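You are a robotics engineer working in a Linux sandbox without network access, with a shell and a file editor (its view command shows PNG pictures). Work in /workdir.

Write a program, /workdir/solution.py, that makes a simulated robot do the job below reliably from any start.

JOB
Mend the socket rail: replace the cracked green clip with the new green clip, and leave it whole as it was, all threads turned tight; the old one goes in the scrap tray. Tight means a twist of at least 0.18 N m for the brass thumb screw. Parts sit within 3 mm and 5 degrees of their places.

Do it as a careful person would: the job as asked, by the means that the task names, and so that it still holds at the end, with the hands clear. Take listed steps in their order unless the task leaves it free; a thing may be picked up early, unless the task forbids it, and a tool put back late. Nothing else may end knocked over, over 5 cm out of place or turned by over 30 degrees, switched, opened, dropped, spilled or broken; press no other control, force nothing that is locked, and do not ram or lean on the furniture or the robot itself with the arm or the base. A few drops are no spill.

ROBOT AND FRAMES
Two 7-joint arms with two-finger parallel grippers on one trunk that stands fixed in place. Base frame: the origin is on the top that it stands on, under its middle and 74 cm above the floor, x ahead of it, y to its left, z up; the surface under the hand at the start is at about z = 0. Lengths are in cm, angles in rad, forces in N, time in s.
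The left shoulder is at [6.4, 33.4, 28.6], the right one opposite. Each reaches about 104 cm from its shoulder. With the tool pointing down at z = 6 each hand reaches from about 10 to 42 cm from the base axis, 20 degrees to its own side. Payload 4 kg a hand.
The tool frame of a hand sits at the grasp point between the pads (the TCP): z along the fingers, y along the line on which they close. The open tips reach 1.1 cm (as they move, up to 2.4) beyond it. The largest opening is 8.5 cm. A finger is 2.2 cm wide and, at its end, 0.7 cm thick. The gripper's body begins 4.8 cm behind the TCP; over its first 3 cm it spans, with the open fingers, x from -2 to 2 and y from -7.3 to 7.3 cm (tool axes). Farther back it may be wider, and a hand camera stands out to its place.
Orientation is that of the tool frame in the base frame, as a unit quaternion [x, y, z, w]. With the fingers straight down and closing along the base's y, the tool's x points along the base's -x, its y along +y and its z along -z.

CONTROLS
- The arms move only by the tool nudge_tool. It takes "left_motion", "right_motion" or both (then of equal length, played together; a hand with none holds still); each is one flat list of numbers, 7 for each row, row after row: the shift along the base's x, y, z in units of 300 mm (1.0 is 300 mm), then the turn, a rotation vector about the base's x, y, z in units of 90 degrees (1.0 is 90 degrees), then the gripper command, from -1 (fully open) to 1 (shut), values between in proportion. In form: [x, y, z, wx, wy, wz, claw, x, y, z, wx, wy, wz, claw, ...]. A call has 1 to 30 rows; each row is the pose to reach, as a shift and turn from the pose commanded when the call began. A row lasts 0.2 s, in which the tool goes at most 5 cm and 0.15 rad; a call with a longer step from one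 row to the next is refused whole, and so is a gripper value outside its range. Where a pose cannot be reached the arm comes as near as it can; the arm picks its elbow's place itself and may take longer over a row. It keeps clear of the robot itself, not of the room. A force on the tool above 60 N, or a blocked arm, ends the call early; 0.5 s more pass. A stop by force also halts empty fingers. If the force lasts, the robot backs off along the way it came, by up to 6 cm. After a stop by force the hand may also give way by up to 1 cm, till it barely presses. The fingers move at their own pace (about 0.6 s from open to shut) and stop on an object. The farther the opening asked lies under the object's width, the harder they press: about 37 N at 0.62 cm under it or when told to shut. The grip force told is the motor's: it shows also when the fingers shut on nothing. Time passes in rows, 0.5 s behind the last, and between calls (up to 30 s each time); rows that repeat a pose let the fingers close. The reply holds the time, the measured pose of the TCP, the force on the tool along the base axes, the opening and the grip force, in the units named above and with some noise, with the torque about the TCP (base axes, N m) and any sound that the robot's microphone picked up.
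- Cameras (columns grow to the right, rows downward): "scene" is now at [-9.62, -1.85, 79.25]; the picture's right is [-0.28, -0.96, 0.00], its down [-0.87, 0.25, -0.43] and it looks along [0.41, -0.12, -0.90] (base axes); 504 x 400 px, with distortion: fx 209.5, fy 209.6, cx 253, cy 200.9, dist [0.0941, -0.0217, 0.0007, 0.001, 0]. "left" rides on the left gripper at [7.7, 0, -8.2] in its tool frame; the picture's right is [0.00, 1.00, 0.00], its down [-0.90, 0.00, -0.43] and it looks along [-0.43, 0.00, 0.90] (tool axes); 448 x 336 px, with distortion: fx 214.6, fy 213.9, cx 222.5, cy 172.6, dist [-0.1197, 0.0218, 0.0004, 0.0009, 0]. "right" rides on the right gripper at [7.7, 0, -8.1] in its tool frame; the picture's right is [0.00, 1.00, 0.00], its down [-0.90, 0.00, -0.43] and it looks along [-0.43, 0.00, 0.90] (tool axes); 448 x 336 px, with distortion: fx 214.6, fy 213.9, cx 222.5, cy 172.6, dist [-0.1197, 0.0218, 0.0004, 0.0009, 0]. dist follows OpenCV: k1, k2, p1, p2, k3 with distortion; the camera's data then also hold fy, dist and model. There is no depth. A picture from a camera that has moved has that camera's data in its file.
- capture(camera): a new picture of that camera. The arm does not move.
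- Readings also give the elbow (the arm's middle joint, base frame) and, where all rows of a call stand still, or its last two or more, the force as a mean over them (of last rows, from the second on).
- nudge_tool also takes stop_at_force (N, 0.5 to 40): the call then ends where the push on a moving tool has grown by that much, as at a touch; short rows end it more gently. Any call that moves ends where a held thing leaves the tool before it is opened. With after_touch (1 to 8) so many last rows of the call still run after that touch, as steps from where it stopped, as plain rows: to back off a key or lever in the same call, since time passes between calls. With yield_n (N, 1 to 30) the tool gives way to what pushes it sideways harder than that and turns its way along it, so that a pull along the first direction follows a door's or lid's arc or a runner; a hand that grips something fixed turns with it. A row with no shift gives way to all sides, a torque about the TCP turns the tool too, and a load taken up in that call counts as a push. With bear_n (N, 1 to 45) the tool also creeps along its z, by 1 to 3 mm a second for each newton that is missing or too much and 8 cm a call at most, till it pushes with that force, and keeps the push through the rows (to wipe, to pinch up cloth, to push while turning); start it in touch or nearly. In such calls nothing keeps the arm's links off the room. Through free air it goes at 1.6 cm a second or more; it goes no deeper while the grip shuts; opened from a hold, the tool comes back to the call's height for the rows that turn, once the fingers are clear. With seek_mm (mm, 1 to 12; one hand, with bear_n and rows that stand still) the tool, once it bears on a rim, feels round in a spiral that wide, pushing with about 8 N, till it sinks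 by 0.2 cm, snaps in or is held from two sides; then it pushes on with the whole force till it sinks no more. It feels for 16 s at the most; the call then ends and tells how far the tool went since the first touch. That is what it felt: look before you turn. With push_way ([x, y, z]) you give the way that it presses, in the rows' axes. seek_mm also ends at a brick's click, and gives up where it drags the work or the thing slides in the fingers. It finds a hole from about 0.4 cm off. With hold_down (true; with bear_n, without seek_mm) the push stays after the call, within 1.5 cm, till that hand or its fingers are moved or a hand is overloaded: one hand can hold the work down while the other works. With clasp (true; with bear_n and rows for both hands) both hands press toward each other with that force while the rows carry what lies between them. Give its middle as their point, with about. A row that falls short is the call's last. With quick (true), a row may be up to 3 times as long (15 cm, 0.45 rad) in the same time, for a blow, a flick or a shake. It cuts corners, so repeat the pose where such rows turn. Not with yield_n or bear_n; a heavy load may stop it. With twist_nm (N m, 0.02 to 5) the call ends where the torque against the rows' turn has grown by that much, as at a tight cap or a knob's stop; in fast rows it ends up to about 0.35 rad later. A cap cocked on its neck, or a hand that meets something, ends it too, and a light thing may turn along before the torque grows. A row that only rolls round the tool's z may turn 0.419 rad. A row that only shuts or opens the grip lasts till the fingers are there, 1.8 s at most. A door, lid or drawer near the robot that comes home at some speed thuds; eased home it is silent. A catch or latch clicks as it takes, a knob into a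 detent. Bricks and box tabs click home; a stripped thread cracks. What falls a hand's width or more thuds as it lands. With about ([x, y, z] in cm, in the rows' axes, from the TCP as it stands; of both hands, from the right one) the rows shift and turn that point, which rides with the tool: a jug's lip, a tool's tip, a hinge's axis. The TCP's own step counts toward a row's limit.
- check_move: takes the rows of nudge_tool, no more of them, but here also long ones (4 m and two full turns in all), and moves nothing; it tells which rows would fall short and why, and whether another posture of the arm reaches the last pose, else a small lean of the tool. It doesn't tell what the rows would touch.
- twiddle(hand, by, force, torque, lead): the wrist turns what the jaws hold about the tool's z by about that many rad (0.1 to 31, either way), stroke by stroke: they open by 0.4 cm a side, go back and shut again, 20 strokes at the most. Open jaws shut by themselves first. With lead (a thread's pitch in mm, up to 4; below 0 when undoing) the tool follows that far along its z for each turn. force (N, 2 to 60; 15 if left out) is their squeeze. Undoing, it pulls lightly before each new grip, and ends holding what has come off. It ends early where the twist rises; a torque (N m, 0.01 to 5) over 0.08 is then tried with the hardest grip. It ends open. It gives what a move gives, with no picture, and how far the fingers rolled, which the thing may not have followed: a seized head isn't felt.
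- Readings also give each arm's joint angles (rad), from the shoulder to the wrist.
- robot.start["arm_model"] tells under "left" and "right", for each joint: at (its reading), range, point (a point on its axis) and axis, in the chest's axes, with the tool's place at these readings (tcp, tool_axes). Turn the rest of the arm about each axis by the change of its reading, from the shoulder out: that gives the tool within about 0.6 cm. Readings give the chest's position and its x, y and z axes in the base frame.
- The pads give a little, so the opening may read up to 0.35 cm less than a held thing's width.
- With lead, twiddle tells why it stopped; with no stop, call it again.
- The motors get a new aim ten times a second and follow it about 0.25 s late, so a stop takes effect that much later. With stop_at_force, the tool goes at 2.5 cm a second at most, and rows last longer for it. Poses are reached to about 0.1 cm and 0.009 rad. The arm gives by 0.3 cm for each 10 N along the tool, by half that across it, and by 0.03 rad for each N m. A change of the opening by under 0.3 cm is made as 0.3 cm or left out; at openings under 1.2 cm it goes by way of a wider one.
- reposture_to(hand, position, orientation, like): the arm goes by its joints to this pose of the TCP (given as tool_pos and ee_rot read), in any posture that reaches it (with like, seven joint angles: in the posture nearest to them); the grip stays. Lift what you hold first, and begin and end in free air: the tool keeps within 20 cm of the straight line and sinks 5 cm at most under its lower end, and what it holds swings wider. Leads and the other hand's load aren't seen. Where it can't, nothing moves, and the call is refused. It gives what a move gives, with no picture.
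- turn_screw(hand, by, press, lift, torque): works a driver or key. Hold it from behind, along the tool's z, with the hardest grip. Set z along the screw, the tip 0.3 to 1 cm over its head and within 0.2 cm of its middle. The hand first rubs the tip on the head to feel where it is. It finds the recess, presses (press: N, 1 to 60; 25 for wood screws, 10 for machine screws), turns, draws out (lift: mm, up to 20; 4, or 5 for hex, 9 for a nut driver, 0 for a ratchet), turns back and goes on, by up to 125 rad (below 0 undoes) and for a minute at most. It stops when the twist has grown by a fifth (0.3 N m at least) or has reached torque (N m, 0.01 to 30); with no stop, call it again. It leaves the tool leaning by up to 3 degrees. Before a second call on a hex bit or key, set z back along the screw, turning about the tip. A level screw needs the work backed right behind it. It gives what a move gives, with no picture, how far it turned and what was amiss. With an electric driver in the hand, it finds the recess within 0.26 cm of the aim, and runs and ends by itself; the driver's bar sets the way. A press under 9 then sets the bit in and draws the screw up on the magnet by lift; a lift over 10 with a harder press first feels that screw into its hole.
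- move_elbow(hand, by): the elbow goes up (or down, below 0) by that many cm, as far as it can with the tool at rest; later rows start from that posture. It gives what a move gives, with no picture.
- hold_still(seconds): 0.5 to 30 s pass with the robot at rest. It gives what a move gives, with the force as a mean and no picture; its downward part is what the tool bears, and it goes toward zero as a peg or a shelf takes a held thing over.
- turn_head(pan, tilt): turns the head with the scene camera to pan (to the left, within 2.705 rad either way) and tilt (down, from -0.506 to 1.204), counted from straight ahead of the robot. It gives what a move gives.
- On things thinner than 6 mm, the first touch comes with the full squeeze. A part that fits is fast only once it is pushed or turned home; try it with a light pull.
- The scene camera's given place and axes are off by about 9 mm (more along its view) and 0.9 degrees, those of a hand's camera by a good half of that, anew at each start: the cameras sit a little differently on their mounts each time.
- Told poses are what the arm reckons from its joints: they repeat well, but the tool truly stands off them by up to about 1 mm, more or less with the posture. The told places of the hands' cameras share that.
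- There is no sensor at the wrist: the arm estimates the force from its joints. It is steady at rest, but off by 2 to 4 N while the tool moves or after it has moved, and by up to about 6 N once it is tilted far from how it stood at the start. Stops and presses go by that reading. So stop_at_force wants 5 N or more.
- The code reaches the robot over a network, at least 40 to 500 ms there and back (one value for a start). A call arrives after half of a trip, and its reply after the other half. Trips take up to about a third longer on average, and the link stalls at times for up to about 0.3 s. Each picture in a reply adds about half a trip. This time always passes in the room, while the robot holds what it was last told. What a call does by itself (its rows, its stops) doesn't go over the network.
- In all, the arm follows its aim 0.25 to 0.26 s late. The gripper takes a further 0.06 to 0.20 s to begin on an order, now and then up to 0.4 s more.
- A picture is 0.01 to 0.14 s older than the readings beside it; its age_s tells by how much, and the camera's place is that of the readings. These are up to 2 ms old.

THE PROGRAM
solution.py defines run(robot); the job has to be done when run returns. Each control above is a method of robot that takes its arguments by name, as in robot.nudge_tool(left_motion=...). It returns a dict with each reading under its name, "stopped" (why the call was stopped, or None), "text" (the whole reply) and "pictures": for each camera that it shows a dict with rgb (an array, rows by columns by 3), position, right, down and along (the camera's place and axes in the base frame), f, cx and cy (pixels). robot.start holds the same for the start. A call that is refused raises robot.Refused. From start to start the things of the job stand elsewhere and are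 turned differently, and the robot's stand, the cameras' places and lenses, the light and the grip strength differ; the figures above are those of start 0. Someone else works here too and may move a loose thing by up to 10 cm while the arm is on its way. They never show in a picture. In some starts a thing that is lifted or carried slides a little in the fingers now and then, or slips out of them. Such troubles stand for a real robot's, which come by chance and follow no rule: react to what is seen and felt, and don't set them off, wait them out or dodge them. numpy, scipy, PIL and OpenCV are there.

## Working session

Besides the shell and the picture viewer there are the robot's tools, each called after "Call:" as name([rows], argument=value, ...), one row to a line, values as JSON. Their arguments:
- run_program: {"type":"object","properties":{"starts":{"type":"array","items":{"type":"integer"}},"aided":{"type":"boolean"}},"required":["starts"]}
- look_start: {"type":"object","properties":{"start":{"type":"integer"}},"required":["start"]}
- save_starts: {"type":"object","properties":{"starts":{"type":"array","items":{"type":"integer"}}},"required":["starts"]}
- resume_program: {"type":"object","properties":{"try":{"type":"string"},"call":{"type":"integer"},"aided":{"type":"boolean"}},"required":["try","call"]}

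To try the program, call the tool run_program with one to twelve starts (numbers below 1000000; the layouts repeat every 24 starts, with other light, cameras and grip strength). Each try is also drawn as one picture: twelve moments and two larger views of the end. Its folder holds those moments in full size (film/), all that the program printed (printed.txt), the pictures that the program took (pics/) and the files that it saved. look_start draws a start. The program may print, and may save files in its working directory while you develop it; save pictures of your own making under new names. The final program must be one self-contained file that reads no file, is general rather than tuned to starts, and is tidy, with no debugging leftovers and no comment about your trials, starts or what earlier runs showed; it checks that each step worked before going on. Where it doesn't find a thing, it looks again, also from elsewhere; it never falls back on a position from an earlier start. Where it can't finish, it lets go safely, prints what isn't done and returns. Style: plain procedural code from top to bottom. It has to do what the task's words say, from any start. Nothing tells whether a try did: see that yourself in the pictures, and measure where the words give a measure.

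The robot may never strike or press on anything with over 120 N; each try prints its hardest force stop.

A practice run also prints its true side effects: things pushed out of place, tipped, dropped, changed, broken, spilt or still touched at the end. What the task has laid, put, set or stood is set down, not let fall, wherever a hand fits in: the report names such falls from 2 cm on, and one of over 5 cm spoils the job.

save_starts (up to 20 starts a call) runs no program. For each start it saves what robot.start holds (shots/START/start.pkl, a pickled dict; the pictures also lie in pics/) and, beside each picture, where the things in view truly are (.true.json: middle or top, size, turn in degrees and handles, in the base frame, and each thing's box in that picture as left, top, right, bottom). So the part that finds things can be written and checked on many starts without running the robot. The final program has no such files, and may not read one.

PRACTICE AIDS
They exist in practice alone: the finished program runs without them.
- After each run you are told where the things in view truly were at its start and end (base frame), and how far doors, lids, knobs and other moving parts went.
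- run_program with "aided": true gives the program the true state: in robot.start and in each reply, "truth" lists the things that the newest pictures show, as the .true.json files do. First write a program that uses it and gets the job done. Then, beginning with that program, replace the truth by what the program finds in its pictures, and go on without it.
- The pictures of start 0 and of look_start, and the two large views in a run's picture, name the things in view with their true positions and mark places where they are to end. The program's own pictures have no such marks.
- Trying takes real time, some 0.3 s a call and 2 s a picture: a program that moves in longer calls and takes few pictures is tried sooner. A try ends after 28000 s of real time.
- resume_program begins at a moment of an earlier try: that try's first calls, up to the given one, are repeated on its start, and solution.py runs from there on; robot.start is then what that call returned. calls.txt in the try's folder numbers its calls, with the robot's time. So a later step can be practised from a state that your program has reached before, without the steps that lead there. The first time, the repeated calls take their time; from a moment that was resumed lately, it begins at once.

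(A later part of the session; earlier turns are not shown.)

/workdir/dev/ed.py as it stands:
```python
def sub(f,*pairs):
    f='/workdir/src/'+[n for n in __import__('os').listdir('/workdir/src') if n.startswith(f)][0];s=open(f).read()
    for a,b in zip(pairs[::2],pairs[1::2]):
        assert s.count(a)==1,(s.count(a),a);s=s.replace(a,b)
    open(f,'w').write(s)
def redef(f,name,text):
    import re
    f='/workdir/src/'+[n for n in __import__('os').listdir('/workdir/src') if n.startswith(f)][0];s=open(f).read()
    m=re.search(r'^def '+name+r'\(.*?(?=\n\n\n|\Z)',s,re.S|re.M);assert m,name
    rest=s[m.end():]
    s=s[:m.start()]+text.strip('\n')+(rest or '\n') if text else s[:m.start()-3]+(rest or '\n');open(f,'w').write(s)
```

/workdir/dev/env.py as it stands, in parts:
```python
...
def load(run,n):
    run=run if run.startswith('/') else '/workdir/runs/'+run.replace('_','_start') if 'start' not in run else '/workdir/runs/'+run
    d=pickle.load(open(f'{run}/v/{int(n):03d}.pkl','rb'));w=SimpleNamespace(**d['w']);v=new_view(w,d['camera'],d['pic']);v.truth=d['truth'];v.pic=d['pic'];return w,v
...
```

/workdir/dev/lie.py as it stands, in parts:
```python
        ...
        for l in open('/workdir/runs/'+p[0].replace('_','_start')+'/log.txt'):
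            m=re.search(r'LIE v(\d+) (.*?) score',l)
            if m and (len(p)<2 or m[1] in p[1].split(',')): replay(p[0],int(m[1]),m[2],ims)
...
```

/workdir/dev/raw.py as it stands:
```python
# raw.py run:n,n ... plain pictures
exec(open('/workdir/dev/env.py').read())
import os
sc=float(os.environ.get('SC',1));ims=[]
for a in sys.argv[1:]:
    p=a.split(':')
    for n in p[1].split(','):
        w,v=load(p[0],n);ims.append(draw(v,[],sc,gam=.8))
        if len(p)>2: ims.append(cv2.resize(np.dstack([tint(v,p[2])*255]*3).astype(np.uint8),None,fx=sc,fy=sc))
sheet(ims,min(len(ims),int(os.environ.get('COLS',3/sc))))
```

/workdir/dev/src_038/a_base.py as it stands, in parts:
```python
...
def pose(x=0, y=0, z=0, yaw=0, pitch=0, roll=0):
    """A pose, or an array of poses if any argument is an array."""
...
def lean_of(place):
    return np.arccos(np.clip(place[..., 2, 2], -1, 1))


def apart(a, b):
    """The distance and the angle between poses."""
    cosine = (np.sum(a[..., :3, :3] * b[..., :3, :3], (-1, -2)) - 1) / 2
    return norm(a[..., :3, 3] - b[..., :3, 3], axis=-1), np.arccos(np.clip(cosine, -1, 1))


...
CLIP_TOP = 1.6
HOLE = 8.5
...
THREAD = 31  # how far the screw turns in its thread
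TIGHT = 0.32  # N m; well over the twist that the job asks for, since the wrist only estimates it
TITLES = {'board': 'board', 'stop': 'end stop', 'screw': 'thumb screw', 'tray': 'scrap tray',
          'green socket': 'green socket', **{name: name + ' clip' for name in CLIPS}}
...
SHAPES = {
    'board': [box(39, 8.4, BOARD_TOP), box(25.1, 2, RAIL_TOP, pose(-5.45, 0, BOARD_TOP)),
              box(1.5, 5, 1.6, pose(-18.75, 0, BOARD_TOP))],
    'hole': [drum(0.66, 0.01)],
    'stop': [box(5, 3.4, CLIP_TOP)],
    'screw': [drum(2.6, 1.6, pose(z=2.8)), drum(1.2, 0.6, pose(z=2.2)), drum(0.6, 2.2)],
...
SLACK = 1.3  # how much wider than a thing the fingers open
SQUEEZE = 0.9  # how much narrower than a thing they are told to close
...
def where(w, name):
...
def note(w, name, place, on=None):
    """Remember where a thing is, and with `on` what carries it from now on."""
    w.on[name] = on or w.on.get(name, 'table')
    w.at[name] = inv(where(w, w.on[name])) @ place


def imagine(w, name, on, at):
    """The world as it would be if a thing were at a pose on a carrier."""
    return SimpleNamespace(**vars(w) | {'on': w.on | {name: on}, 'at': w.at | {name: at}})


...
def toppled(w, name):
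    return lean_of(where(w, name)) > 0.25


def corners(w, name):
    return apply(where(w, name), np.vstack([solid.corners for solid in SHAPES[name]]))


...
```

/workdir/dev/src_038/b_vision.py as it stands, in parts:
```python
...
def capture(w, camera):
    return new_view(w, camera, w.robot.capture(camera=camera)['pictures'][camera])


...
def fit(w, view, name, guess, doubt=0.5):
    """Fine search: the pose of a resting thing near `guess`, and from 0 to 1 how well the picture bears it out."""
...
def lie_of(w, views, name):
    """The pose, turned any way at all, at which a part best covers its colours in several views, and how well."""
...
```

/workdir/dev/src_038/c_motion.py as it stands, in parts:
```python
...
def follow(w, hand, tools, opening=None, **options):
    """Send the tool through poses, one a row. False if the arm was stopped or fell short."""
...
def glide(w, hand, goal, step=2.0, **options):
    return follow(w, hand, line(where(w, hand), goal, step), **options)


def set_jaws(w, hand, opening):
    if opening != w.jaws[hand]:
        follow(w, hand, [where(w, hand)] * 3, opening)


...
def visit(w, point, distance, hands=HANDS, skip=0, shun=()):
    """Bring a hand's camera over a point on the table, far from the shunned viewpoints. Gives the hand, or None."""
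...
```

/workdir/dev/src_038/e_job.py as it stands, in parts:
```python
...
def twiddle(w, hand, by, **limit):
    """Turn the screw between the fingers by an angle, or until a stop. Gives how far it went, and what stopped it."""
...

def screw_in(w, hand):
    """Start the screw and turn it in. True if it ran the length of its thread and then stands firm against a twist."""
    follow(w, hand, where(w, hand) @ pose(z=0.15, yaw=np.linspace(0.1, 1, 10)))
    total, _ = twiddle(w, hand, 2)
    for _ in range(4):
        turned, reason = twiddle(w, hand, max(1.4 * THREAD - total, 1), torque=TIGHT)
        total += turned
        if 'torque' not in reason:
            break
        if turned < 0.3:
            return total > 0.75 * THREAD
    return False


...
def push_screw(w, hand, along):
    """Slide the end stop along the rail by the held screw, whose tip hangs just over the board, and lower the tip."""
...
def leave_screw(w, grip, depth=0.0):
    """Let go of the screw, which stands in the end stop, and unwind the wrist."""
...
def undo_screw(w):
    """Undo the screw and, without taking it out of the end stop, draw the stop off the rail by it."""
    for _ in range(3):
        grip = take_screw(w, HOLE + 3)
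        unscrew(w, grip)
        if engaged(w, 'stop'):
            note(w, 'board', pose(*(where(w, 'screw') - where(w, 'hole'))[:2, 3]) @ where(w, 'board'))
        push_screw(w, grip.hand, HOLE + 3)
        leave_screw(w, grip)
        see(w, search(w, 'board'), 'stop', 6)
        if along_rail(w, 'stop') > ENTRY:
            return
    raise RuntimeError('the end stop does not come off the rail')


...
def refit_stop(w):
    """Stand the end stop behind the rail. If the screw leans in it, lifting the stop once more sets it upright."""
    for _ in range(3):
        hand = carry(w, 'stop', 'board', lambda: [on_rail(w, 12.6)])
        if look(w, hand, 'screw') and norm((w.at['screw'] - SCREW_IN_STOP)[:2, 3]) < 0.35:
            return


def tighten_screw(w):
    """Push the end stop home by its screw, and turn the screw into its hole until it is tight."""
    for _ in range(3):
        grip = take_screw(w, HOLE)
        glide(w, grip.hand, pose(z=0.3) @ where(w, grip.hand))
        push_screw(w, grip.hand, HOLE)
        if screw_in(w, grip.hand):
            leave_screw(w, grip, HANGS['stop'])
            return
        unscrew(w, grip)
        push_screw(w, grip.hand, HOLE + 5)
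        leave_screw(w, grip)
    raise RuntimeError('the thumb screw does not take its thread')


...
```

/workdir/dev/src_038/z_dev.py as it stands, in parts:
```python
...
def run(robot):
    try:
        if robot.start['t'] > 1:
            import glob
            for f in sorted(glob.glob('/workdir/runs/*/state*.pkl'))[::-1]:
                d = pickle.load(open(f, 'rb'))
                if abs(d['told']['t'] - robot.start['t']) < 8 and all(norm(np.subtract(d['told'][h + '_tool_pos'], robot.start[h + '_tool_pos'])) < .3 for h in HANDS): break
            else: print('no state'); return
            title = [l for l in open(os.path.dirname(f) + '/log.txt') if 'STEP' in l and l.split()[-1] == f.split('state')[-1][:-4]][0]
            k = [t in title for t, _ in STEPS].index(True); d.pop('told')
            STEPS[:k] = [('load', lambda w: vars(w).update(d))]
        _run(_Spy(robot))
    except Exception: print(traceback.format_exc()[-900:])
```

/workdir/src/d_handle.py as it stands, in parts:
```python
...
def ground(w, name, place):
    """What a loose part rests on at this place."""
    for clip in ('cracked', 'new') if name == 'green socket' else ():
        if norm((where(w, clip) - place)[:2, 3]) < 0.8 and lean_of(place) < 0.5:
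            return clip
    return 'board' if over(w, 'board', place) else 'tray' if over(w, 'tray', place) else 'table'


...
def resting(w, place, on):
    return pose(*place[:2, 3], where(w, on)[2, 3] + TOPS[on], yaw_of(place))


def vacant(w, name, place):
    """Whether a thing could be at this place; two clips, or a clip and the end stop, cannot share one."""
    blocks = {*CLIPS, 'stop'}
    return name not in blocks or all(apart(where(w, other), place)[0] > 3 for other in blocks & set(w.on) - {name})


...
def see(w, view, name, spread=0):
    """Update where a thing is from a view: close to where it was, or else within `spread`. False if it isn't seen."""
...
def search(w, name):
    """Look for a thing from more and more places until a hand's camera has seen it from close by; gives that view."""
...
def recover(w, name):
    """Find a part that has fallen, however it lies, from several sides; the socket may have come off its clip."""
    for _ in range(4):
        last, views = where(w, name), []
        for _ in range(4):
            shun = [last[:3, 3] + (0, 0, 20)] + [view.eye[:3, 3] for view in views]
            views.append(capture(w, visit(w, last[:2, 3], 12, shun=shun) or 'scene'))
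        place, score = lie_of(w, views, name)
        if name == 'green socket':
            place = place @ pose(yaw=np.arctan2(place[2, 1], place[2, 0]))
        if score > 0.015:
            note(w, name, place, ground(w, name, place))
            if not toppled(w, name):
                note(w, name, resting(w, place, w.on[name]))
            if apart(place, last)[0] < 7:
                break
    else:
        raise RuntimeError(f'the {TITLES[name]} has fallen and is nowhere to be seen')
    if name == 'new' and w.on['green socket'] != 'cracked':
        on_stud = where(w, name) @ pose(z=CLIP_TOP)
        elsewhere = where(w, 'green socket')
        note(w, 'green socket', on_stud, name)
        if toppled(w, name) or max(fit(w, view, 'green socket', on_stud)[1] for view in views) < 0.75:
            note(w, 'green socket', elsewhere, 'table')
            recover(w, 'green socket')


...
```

```bash
cd /workdir; cat > /tmp/e.py <<'EOF'
exec(open('/workdir/dev/ed.py').read())
redef('e','screw_in','''
def draw_board_back(w, grip):
    """If the board has been pushed out of its place, draw it back by the screw that sits in it."""
    shift = (w.hole_at_first - where(w, 'hole'))[:2, 3]
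    if norm(shift) > 0.35:
        set_jaws(w, grip.hand, grip.width - SQUEEZE)
        start = where(w, grip.hand)
        glide(w, grip.hand, pose(*shift) @ start, 0.15, stop_at_force=15)
        note(w, 'board', pose(*(where(w, grip.hand) - start)[:2, 3]) @ where(w, 'board'))
        set_jaws(w, grip.hand, grip.width + SLACK)


def screw_in(w, grip):
    """Start the screw and turn it in. True if it ran the length of its thread and then stands firm against a twist."""
    follow(w, grip.hand, where(w, grip.hand) @ pose(z=0.15, yaw=np.linspace(0.1, 1, 10)))
    total, _ = twiddle(w, grip.hand, 2)
    draw_board_back(w, grip)
    for _ in range(4):
        turned, reason = twiddle(w, grip.hand, max(1.4 * THREAD - total, 1), torque=TIGHT)
        total += turned
        if 'torque' not in reason:
            break
        if turned < 0.3:
            return total > 0.75 * THREAD
    return False
''')
sub('e','if screw_in(w, grip.hand):','if screw_in(w, grip):',
'''        push_screw(w, grip.hand, HOLE + 5)
        leave_screw(w, grip)
''','''        push_screw(w, grip.hand, HOLE + 5)
        leave_screw(w, grip)
        refit_stop(w)
''',
'''where(w, 'hole'))[:2, 3]) @ where(w, 'board'))
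        push_screw''','''where(w, 'hole'))[:2, 3]) @ where(w, 'board'))
            w.hole_at_first = where(w, 'hole')
        push_screw''')
sub('d','''        place, score = lie_of(w, views, name)
        if name == 'green socket':
            place = place @ pose(yaw=np.arctan2(place[2, 1], place[2, 0]))
''','''        if name == 'green socket':  # it may have knocked a green clip aside, which must not be taken for it
            for clip in ('cracked', 'new'):
                any(see(w, view, clip, 5) for view in views if not toppled(w, clip) and w.on[clip] != 'tray')
        place, score = lie_of(w, views, name)
        if name == 'green socket':
            place = place @ pose(yaw=np.arctan2(place[2, 1], place[2, 0]))
''')
EOF
python /tmp/e.py; cat > /tmp/t.py <<'EOF'
exec(open('/workdir/dev/env.py').read())
for run,n in (('040_500',56),('036_119',6),('035_368',30)):
  wv=[load(run,k) for k in range(n-3,n+1)];views=[v for _,v in wv]
  for clip,tn in (('cracked','cracked green clip'),('new','green clip')):
    t=[v.truth[tn] for v in views if tn in v.truth][-1];out=[]
    for v in views:
        w=load(run,n)[0]
        if w.on[clip]=='tray':continue
        ok=see(w,v,clip,5);out+=[(ok,round(float(fit(w,v,clip,where(w,clip))[1]),2),round(float(norm(where(w,clip)[:2,3]-t['centre'][:2])),2))]
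    print(run,clip,out)
  w=wv[-1][0]
  for clip in ('cracked','new'): any(see(w, view, clip, 5) for view in views if not toppled(w, clip) and w.on[clip] != 'tray')
  P,s=lie_of(w,views,'green socket');print(s,(P@pose(z=1.8))[:3,3].round(2),P[:3,2].round(2),views[-1].truth['green-banded socket']['centre'])
EOF
python /tmp/t.py; python dev/raw.py 040_500:53,54,55,56; COLS=4 python dev/raw.py 040_500:53,54,55,56
```

```text
040_500 cracked [(True, 0.72, 0.04), (True, 0.58, 0.34), (True, 0.85, 0.09), (True, 0.56, 0.76)]
040_500 new [(True, 0.94, 0.02), (True, 0.8, 0.02), (True, 0.79, 0.03), (True, 0.98, 0.01)]
0.09900321099156163 [ 34.35 -28.18   1.97] [ 0.07 -0.62 -0.78] [33.3, -32.0, 1.1]
036_119 cracked [(True, 0.69, 0.05), (True, 0.67, 0.03), (True, 0.75, 0.11), (True, 0.85, 0.85)]
036_119 new [(False, 0.0, 0.1), (True, 0.97, 0.06), (True, 0.96, 0.14), (True, 0.99, 0.54)]
0.06826258917835272 [ 27.95 -35.16   1.16] [-0.1  -0.99 -0.05] [27.9, -35.1, 1.1]
035_368 cracked []
035_368 new [(False, 0.0, 0.11), (True, 0.94, 0.09), (False, 0.0, 0.11), (False, 0.0, 0.11)]
0.07621268701987416 [19.62 33.3   1.21] [-1.    0.05  0.02] [19.6, 33.3, 1.1]
```

View /workdir/pics/a.png

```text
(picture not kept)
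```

```bash
cd /workdir; cat > /tmp/e.py <<'EOF'
exec(open('/workdir/dev/ed.py').read())
redef('d','recover','''
def views_round(w, point):
    """Slanting views of a point from several sides."""
    views = []
    for _ in range(4):
        shun = [point + (0, 0, 20)] + [view.eye[:3, 3] for view in views]
        views.append(capture(w, visit(w, point, 12, shun=shun) or 'scene'))
    return views


def socket_on_stud(w, views):
    """Whether the green socket stands on a clip. The new clip is found afresh, as the socket may have struck it."""
    if not toppled(w, 'new'):
        see(w, max(views, key=lambda view: fit(w, view, 'new', where(w, 'new'))[1]), 'new', 5)
    for clip, view in product(('new', 'cracked'), views):
        if not toppled(w, clip):
            seated = imagine(w, 'green socket', clip, pose(z=CLIP_TOP))
            place = where(seated, 'green socket')
            found, support = fit(seated, view, 'green socket', place)
            if support > 0.75 and apart(found, place)[0] < 0.6:
                note(w, 'green socket', place, clip)
                return True
    return False


def recover(w, name):
    """Find a part that has fallen, however it lies; the socket may have come off its clip."""
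    for _ in range(4):
        last = where(w, name)
        views = views_round(w, last[:3, 3])
        if name == 'green socket' and socket_on_stud(w, views):
            return
        note(w, name, last, 'table')
        place, score = lie_of(w, views, name)
        if name == 'green socket':  # it is round, so its y may as well be level
            place = place @ pose(yaw=np.arctan2(place[2, 1], place[2, 0]))
        if score > 0.012:
            note(w, name, place, ground(w, name, place))
            if not toppled(w, name):
                note(w, name, resting(w, place, w.on[name]))
            if apart(place, last)[0] < 7:
                break
    else:
        raise RuntimeError(f'the {TITLES[name]} has fallen and is nowhere to be seen')
    if name == 'new' and w.on['green socket'] != 'cracked':
        recover(w, 'green socket')
''')
EOF
python /tmp/e.py; cat > dev/rec.py <<'EOF'
# replay recover() on all logged view sets
exec(open('/workdir/dev/env.py').read())
import re
TN={'cracked': 'cracked green clip', 'new': 'green clip', 'stop': 'end stop','green socket':'green-banded socket'}
for a in sys.argv[1:]:
    for l in open('/workdir/runs/'+a.replace('_','_start')+'/log.txt'):
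        m=re.search(r'LIE v(\d+) (.*?) score',l)
        if not m: continue
        n=int(m[1]);wv=[load(a,k) for k in range(n-3,n+1)];w=wv[-1][0];views=[v for _,v in wv];views_round=lambda w,p:views
        try: recover(w,m[2])
        except RuntimeError as e: print(e)
        out=[]
        for name in {m[2],'green socket','new'} if m[2] in('new','green socket') else [m[2]]:
            t=[v.truth[TN[name]] for v in views if TN[name] in v.truth];P=where(w,name);c=P[:3,3]+P[:3,2]*max(x.corners[:,2].max() for x in SHAPES[name])/2
            if t: out.append('%s on %s err %.2f lean %.0f/%d'%(name[:5],w.on[name],norm(c-t[-1]['centre']),np.degrees(lean_of(P)),t[-1]['tilt']))
        print(a,n,m[2][:5],'|',' | '.join(sorted(out)))
EOF
python dev/rec.py 031_368 032_368 035_368 036_119 040_500
```

```text
031_368 6 new | green on new err 0.23 lean 0/0 | new on board err 0.17 lean 0/0
032_368 4 new | green on table err 0.34 lean 81/96 | new on table err 0.22 lean 99/108
032_368 8 green | green on table err 0.31 lean 84/96 | new on table err 0.16 lean 100/108
032_368 15 new | green on table err 0.24 lean 95/90 | new on table err 0.22 lean 0/0
032_368 19 green | green on table err 0.15 lean 95/90 | new on table err 1.10 lean 174/0
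032_368 26 new | green on table err 0.18 lean 96/90 | new on table err 0.09 lean 91/90
032_368 30 green | green on table err 0.23 lean 85/90 | new on table err 0.12 lean 91/90
035_368 4 new | green on table err 0.16 lean 83/90 | new on table err 0.16 lean 139/140
035_368 8 green | green on table err 0.13 lean 87/90 | new on table err 0.16 lean 139/140
035_368 15 new | green on table err 0.15 lean 86/90 | new on table err 0.12 lean 89/90
035_368 19 green | green on table err 0.16 lean 84/90 | new on table err 0.12 lean 89/90
035_368 26 new | green on table err 0.14 lean 86/90 | new on table err 0.15 lean 0/0
035_368 30 green | green on table err 0.11 lean 89/90 | new on table err 0.09 lean 0/0
035_368 42 green | green on table err 0.23 lean 98/90 | new on board err 0.13 lean 0/0
035_368 48 green | green on table err 0.22 lean 95/90 | new on board err 0.03 lean 0/0
035_368 55 green | green on table err 0.30 lean 0/0 | new on board err 0.29 lean 0/0
036_119 6 green | green on table err 0.10 lean 93/90 | new on table err 0.54 lean 0/0
036_119 13 green | green on table err 0.27 lean 0/0 | new on table err 0.00 lean 0/0
036_119 24 crack | crack on table err 0.40 lean 142/140
036_119 30 crack | crack on table err 0.26 lean 142/140
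040_500 19 stop | stop on table err 0.44 lean 100/90
040_500 26 stop | stop on table err 0.33 lean 18/14
040_500 33 stop | stop on table err 0.51 lean 0/10
040_500 56 green | green on table err 0.13 lean 91/90 | new on table err 0.01 lean 0/0
```

```bash
cd /workdir && ls && cat fk.sh && cat mk.sh && wc -l src/*.py && diff <(cat src/[a-e]_*.py) dev/solution_039.py | head -200
```

```text
__pycache__
dev
fk.sh
lay.py
mk.sh
pics
runs
shots
solution.py
src
start0
sw.sh
tw.sh
export OMP_NUM_THREADS=1 OPENBLAS_NUM_THREADS=1; python dev/fake.py $(seq 0 11) > /tmp/f1.txt 2>&1 & python dev/fake.py $(seq 12 23) > /tmp/f2.txt 2>&1; wait; cat /tmp/f1.txt /tmp/f2.txt | sed 's/Not done.*//; s/The socket rail is mended.//' | paste - - | cut -c1-300
cat src/[a-z]_*.py > solution.py; [ -n "$1" ] && echo "$1" >> solution.py; python -m py_compile solution.py
  193 src/a_base.py
  289 src/b_vision.py
  233 src/c_motion.py
  393 src/d_handle.py
  273 src/e_job.py
   95 src/z_dev.py
 1476 total
818,841d817
< def views_round(w, point):
<     """Slanting views of a point from several sides."""
<     views = []
<     for _ in range(4):
<         shun = [point + (0, 0, 20)] + [view.eye[:3, 3] for view in views]
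<         views.append(capture(w, visit(w, point, 12, shun=shun) or 'scene'))
<     return views
< 
< 
< def socket_on_stud(w, views):
<     """Whether the green socket stands on a clip. The new clip is found afresh, as the socket may have struck it."""
<     if not toppled(w, 'new'):
<         see(w, max(views, key=lambda view: fit(w, view, 'new', where(w, 'new'))[1]), 'new', 5)
<     for clip, view in product(('new', 'cracked'), views):
<         if not toppled(w, clip):
<             seated = imagine(w, 'green socket', clip, pose(z=CLIP_TOP))
<             place = where(seated, 'green socket')
<             found, support = fit(seated, view, 'green socket', place)
<             if support > 0.75 and apart(found, place)[0] < 0.6:
<                 note(w, 'green socket', place, clip)
<                 return True
<     return False
< 
< 
843c819
<     """Find a part that has fallen, however it lies; the socket may have come off its clip."""
---
>     """Find a part that has fallen, however it lies, from several sides; the socket may have come off its clip."""
845,849c821,824
<         last = where(w, name)
<         views = views_round(w, last[:3, 3])
<         if name == 'green socket' and socket_on_stud(w, views):
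<             return
<         note(w, name, last, 'table')
---
>         last, views = where(w, name), []
>         for _ in range(4):
>             shun = [last[:3, 3] + (0, 0, 20)] + [view.eye[:3, 3] for view in views]
>             views.append(capture(w, visit(w, last[:2, 3], 12, shun=shun) or 'scene'))
851c826
<         if name == 'green socket':  # it is round, so its y may as well be level
---
>         if name == 'green socket':
853c828
<         if score > 0.012:
---
>         if score > 0.015:
862c837,842
<         recover(w, 'green socket')
---
>         on_stud = where(w, name) @ pose(z=CLIP_TOP)
>         elsewhere = where(w, 'green socket')
>         note(w, 'green socket', on_stud, name)
>         if toppled(w, name) or max(fit(w, view, 'green socket', on_stud)[1] for view in views) < 0.75:
>             note(w, 'green socket', elsewhere, 'table')
>             recover(w, 'green socket')
1221,1232c1201
< def draw_board_back(w, grip):
<     """If the board has been pushed out of its place, draw it back by the screw that sits in it."""
<     shift = (w.hole_at_first - where(w, 'hole'))[:2, 3]
<     if norm(shift) > 0.35:
<         set_jaws(w, grip.hand, grip.width - SQUEEZE)
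<         start = where(w, grip.hand)
<         glide(w, grip.hand, pose(*shift) @ start, 0.15, stop_at_force=15)
<         note(w, 'board', pose(*(where(w, grip.hand) - start)[:2, 3]) @ where(w, 'board'))
<         set_jaws(w, grip.hand, grip.width + SLACK)
< 
< 
< def screw_in(w, grip):
---
> def screw_in(w, hand):
1234,1236c1203,1204
<     follow(w, grip.hand, where(w, grip.hand) @ pose(z=0.15, yaw=np.linspace(0.1, 1, 10)))
<     total, _ = twiddle(w, grip.hand, 2)
<     draw_board_back(w, grip)
---
>     follow(w, hand, where(w, hand) @ pose(z=0.15, yaw=np.linspace(0.1, 1, 10)))
>     total, _ = twiddle(w, hand, 2)
1238c1206
<         turned, reason = twiddle(w, grip.hand, max(1.4 * THREAD - total, 1), torque=TIGHT)
---
>         turned, reason = twiddle(w, hand, max(1.4 * THREAD - total, 1), torque=TIGHT)
1279d1246
<             w.hole_at_first = where(w, 'hole')
1330c1297
<         if screw_in(w, grip):
---
>         if screw_in(w, grip.hand):
1336d1302
<         refit_stop(w)
```

```bash
cd /workdir && bash mk.sh && time bash fk.sh; grep -c mended /tmp/f1.txt /tmp/f2.txt
```

```text
0 	    scr:L0/0 sto:L0/0 (z4>15,9) blu:L0/0 ora:L0/0 cra:L0/0 new:L0/0 (z7>6,9) gre:L0/0 (z6>6,9) cra:L0/34 (z7>35,11) new:L0/0 (z5>10,0) new:L0/0 ora:L0/0 blu:L0/0 sto:L0/0 (z4>13,-0) scr:L0/0 sim 447 cpu 9
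1 	    scr:R60/0 sto:R180/0 (z4>18,-9) blu:R180/0 ora:R180/0 cra:R180/0 new:L0/0 (z5>6,9) gre:L0/11 (z6>6,9) cra:R0/0 (z6>33,-7) new:R0/0 (z5>10,-0) new:R0/0 ora:R0/0 blu:R0/0 sto:R0/0 (z4>13,-0) scr:R0/0 sim 469 cpu 8
2 	    scr:R30/0 sto:R180/0 (z4>18,-9) blu:R180/0 ora:R180/9 cra:R180/17 new:L0/0 (z4>-0,-9) gre:L0/11 (z6>0,-9) cra:R0/0 (z6>31,-9) new:L0/9 (z5>10,0) new:L0/17 ora:L0/17 blu:R0/0 sto:R0/0 (z4>13,-0) scr:R0/0 sim 473 cpu 6
3 	    scr:R180/0 sto:R180/0 (z4>18,-9) blu:R-180/9 ora:R180/9 cra:R180/17 new:L180/0 (z2>3,-9) gre:L180/0 (z6>3,-9) cra:R180/0 (z6>24,-20) new:R180/0 (z5>10,0) new:R180/17 ora:R-180/9 blu:R-180/9 sto:R180/0 (z4>13,0) scr:R180/0 sim 414 cpu 5
4 	    NOROUTE-visit NOROUTE-visit NOROUTE-visit scr:L-60/0 sto:L0/0 (z4>12,9) blu:L0/0 ora:L0/0 cra:L0/0 new:L90/0 (z9>12,-9) gre:L45/0 (z6>12,-9) cra:R180/17 (z9>46,-4) new:L0/0 (z5>10,0) new:L0/0 ora:L0/0 blu:L0/0 sto:L0/0 (z4>13,0) scr:L0/0 sim 461 cpu 11
5 	    NOROUTE-<genexpr> scr:L60/0 sto:L0/0 (z4>18,9) blu:R180/0 ora:R180/0 cra:R180/0 NOROUTE-<genexpr> new:L180/-17 (z7>9,9) gre:L135/0 (z6>9,9) cra:L180/0 (z7>39,-3) new:L0/0 (z4>10,0) new:R180/0 ora:R180/0 blu:R180/0 sto:R180/0 (z4>13,0) scr:R180/0 NOROUTE-<genexpr> NOROUTE-<genexpr> NOROUTE-<ge
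6 	    scr:R60/0 sto:R180/0 (z4>18,9) blu:R180/9 ora:R180/17 cra:L0/9 new:L0/0 (z3>6,9) gre:L0/11 (z6>6,9) cra:R0/0 (z6>34,-5) new:R0/0 (z5>10,-0) new:L0/9 ora:L0/17 blu:L0/26 sto:L0/17 (z4>13,-0) scr:R30/0 sim 490 cpu 10
7 	    scr:R30/0 sto:R0/0 (z4>18,-9) blu:R0/0 ora:R0/0 cra:R0/0 new:L0/0 (z2>-0,9) gre:L0/11 (z6>-0,9) cra:R0/0 (z5>21,-26) new:R0/0 (z5>10,0) new:R0/0 ora:R0/0 blu:R0/0 sto:R0/0 (z4>13,-0) scr:R0/0 sim 469 cpu 5
8 	    NOROUTE-<genexpr> scr:R150/0 sto:R180/0 (z4>18,-9) blu:R180/9 ora:R180/17 cra:R180/26 NOROUTE-<genexpr> new:L180/-34 (z1>3,-9) gre:R180/11 (z6>3,-9) cra:R180/9 (z7>53,-14) new:R180/0 (z5>10,0) new:R180/17 ora:R180/17 blu:R180/9 sto:R180/0 (z4>13,0) scr:R180/0 NOROUTE-<genexpr> sim 439 cpu 23
9 	    scr:R-150/0 sto:R180/0 (z4>18,-9) blu:R180/9 ora:R-180/17 cra:L180/0 new:L180/0 (z1>3,-9) gre:L180/0 (z6>3,-9) cra:R180/0 (z7>31,-9) new:R180/9 (z5>10,0) new:L180/0 ora:L180/0 blu:L180/0 sto:R180/0 (z4>13,0) scr:R180/0 sim 434 cpu 5
10 	    scr:R30/0 sto:R0/0 (z4>18,-9) blu:R0/0 ora:R0/0 cra:L0/9 new:L180/0 (z2>6,9) gre:R45/0 (z6>6,9) cra:R0/0 (z6>29,-15) new:R0/0 (z5>10,0) new:R180/9 ora:R180/0 blu:R180/0 sto:R0/0 (z4>13,-0) scr:R0/0 sim 505 cpu 6
11 	    scr:L-60/0 sto:L0/0 (z4>12,9) blu:L0/9 ora:L0/0 cra:L0/0 new:L-90/17 (z2>6,-9) gre:L-135/0 (z6>6,-9) cra:R0/0 (z6>32,-1) new:L0/0 (z5>10,-0) new:L0/0 ora:L0/9 blu:L0/9 sto:L0/0 (z4>13,-0) scr:L0/0 sim 451 cpu 5
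12 	    scr:R-150/0 sto:R0/0 (z4>18,9) blu:L0/26 ora:L0/17 cra:L0/9 new:L0/0 (z2>6,-9) gre:L0/11 (z6>6,-9) cra:R0/0 (z4>33,13) new:L0/9 (z5>10,-0) new:L0/9 ora:L0/17 blu:L0/26 sto:L0/26 (z4>13,-0) scr:R60/0 sim 478 cpu 4
13 	    scr:L-60/0 sto:R180/0 (z4>15,-9) blu:R180/0 ora:R180/0 cra:R180/9 new:R180/17 (z1>6,-9) gre:R180/0 (z6>6,-9) cra:R180/0 (z7>29,-8) new:R180/0 (z5>10,-0) new:R180/9 ora:R180/0 blu:R180/0 sto:R180/0 (z4>13,0) scr:R180/0 sim 407 cpu 4
14 	    scr:L-60/0 sto:L0/0 (z4>18,9) blu:L0/0 ora:R180/0 cra:R180/0 new:L180/0 (z7>6,9) gre:L180/0 (z6>6,9) cra:L180/0 (z6>34,4) new:L0/0 (z5>10,-0) new:R180/0 ora:R180/0 blu:R180/0 sto:R180/0 (z4>13,0) scr:R180/0 sim 482 cpu 13
15 	    scr:L-90/0 sto:L0/0 (z4>18,9) blu:L0/0 ora:L0/0 cra:R180/0 new:R180/0 (z1>6,-9) gre:R180/0 (z6>6,-9) cra:L0/0 (z6>30,-4) new:L180/0 (z5>10,-0) new:L180/0 ora:L180/0 blu:L180/0 sto:L180/0 (z4>13,0) scr:L180/0 sim 453 cpu 7
16 	    scr:R-150/0 sto:R180/0 (z4>15,-9) blu:R-180/9 ora:R180/17 cra:L180/0 new:L180/0 (z1>-0,-9) gre:L135/0 (z6>-0,-9) cra:R180/0 (z7>29,-8) new:L180/0 (z5>10,-0) new:L180/0 ora:L180/0 blu:L180/0 sto:R180/0 (z4>13,-0) scr:R180/0 sim 429 cpu 4
17 	    scr:L180/0 sto:R0/0 (z4>18,-9) blu:R0/0 ora:L0/9 cra:L0/0 new:L0/0 (z2>6,9) gre:L0/0 (z6>6,9) cra:R0/0 (z4>27,-23) new:R0/0 (z5>10,0) new:L0/0 ora:L0/9 blu:L0/17 sto:R0/0 (z4>13,0) scr:R0/0 sim 491 cpu 4
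18 	    NOROUTE-<genexpr> scr:R180/0 sto:R180/0 (z4>18,9) blu:R180/0 ora:R180/0 cra:R180/0 NOROUTE-<genexpr> new:L180/-9 (z5>6,9) gre:L180/11 (z6>6,9) cra:L180/9 (z4>38,9) new:R180/0 (z5>10,0) new:R180/0 ora:R180/0 blu:R180/0 sto:R180/0 (z4>13,-0) scr:R180/0 NOROUTE-<genexpr> sim 482 cpu 39
19 	    scr:R30/0 sto:R0/0 (z4>18,9) blu:R0/-26 ora:R0/-26 cra:R0/-26 new:L0/0 (z2>9,9) gre:L-45/11 (z6>9,9) cra:R0/0 (z6>35,0) new:R0/0 (z5>10,0) new:R0/-26 ora:R0/-26 blu:R0/-17 sto:R0/0 (z4>13,-0) scr:R0/0 sim 484 cpu 7
20 	    scr:R30/0 sto:R0/0 (z4>18,-9) blu:R0/-17 ora:R0/-17 cra:L0/9 new:L180/0 (z7>6,9) gre:L-45/11 (z6>6,9) cra:R0/0 (z4>33,-1) new:R0/0 (z5>10,0) new:L0/9 ora:L0/17 blu:R0/-17 sto:R0/0 (z4>13,0) scr:R0/0 sim 508 cpu 14
21 	    NOROUTE-visit NOROUTE-visit scr:R30/0 NOROUTE-visit sto:R0/0 (z4>18,9) blu:R0/-17 ora:L0/9 cra:L0/0 new:L-90/0 (z3>6,9) gre:L-135/0 (z6>6,9) cra:R0/0 (z4>34,-11) new:R0/0 (z5>10,-0) new:L0/0 ora:L0/9 blu:L0/17 sto:L0/9 (z4>13,-0) scr:R30/0 sim 519 cpu 5
22 	    scr:R30/0 sto:R0/0 (z4>18,-9) blu:R0/0 ora:L0/9 cra:L0/9 new:L180/-9 (z4>6,9) gre:L-45/11 (z6>6,9) cra:R0/0 (z6>27,-20) new:R0/0 (z5>10,-0) new:L0/9 ora:L0/17 blu:L0/17 sto:R0/0 (z4>13,0) scr:R0/0 sim 506 cpu 9
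23 	    scr:R60/0 sto:R180/0 (z4>18,9) blu:R180/0 ora:R180/0 cra:R180/0 new:R180/-34 (z7>9,9) gre:R135/0 (z6>9,9) cra:R180/0 (z6>36,-5) new:R0/0 (z4>10,-0) new:R0/0 ora:R0/0 blu:R0/0 sto:R0/0 (z4>13,0) scr:R0/0 sim 466 cpu 8
/tmp/f1.txt:12
/tmp/f2.txt:12
real	2m37.990s
user	4m34.716s
sys	0m0.416s
```

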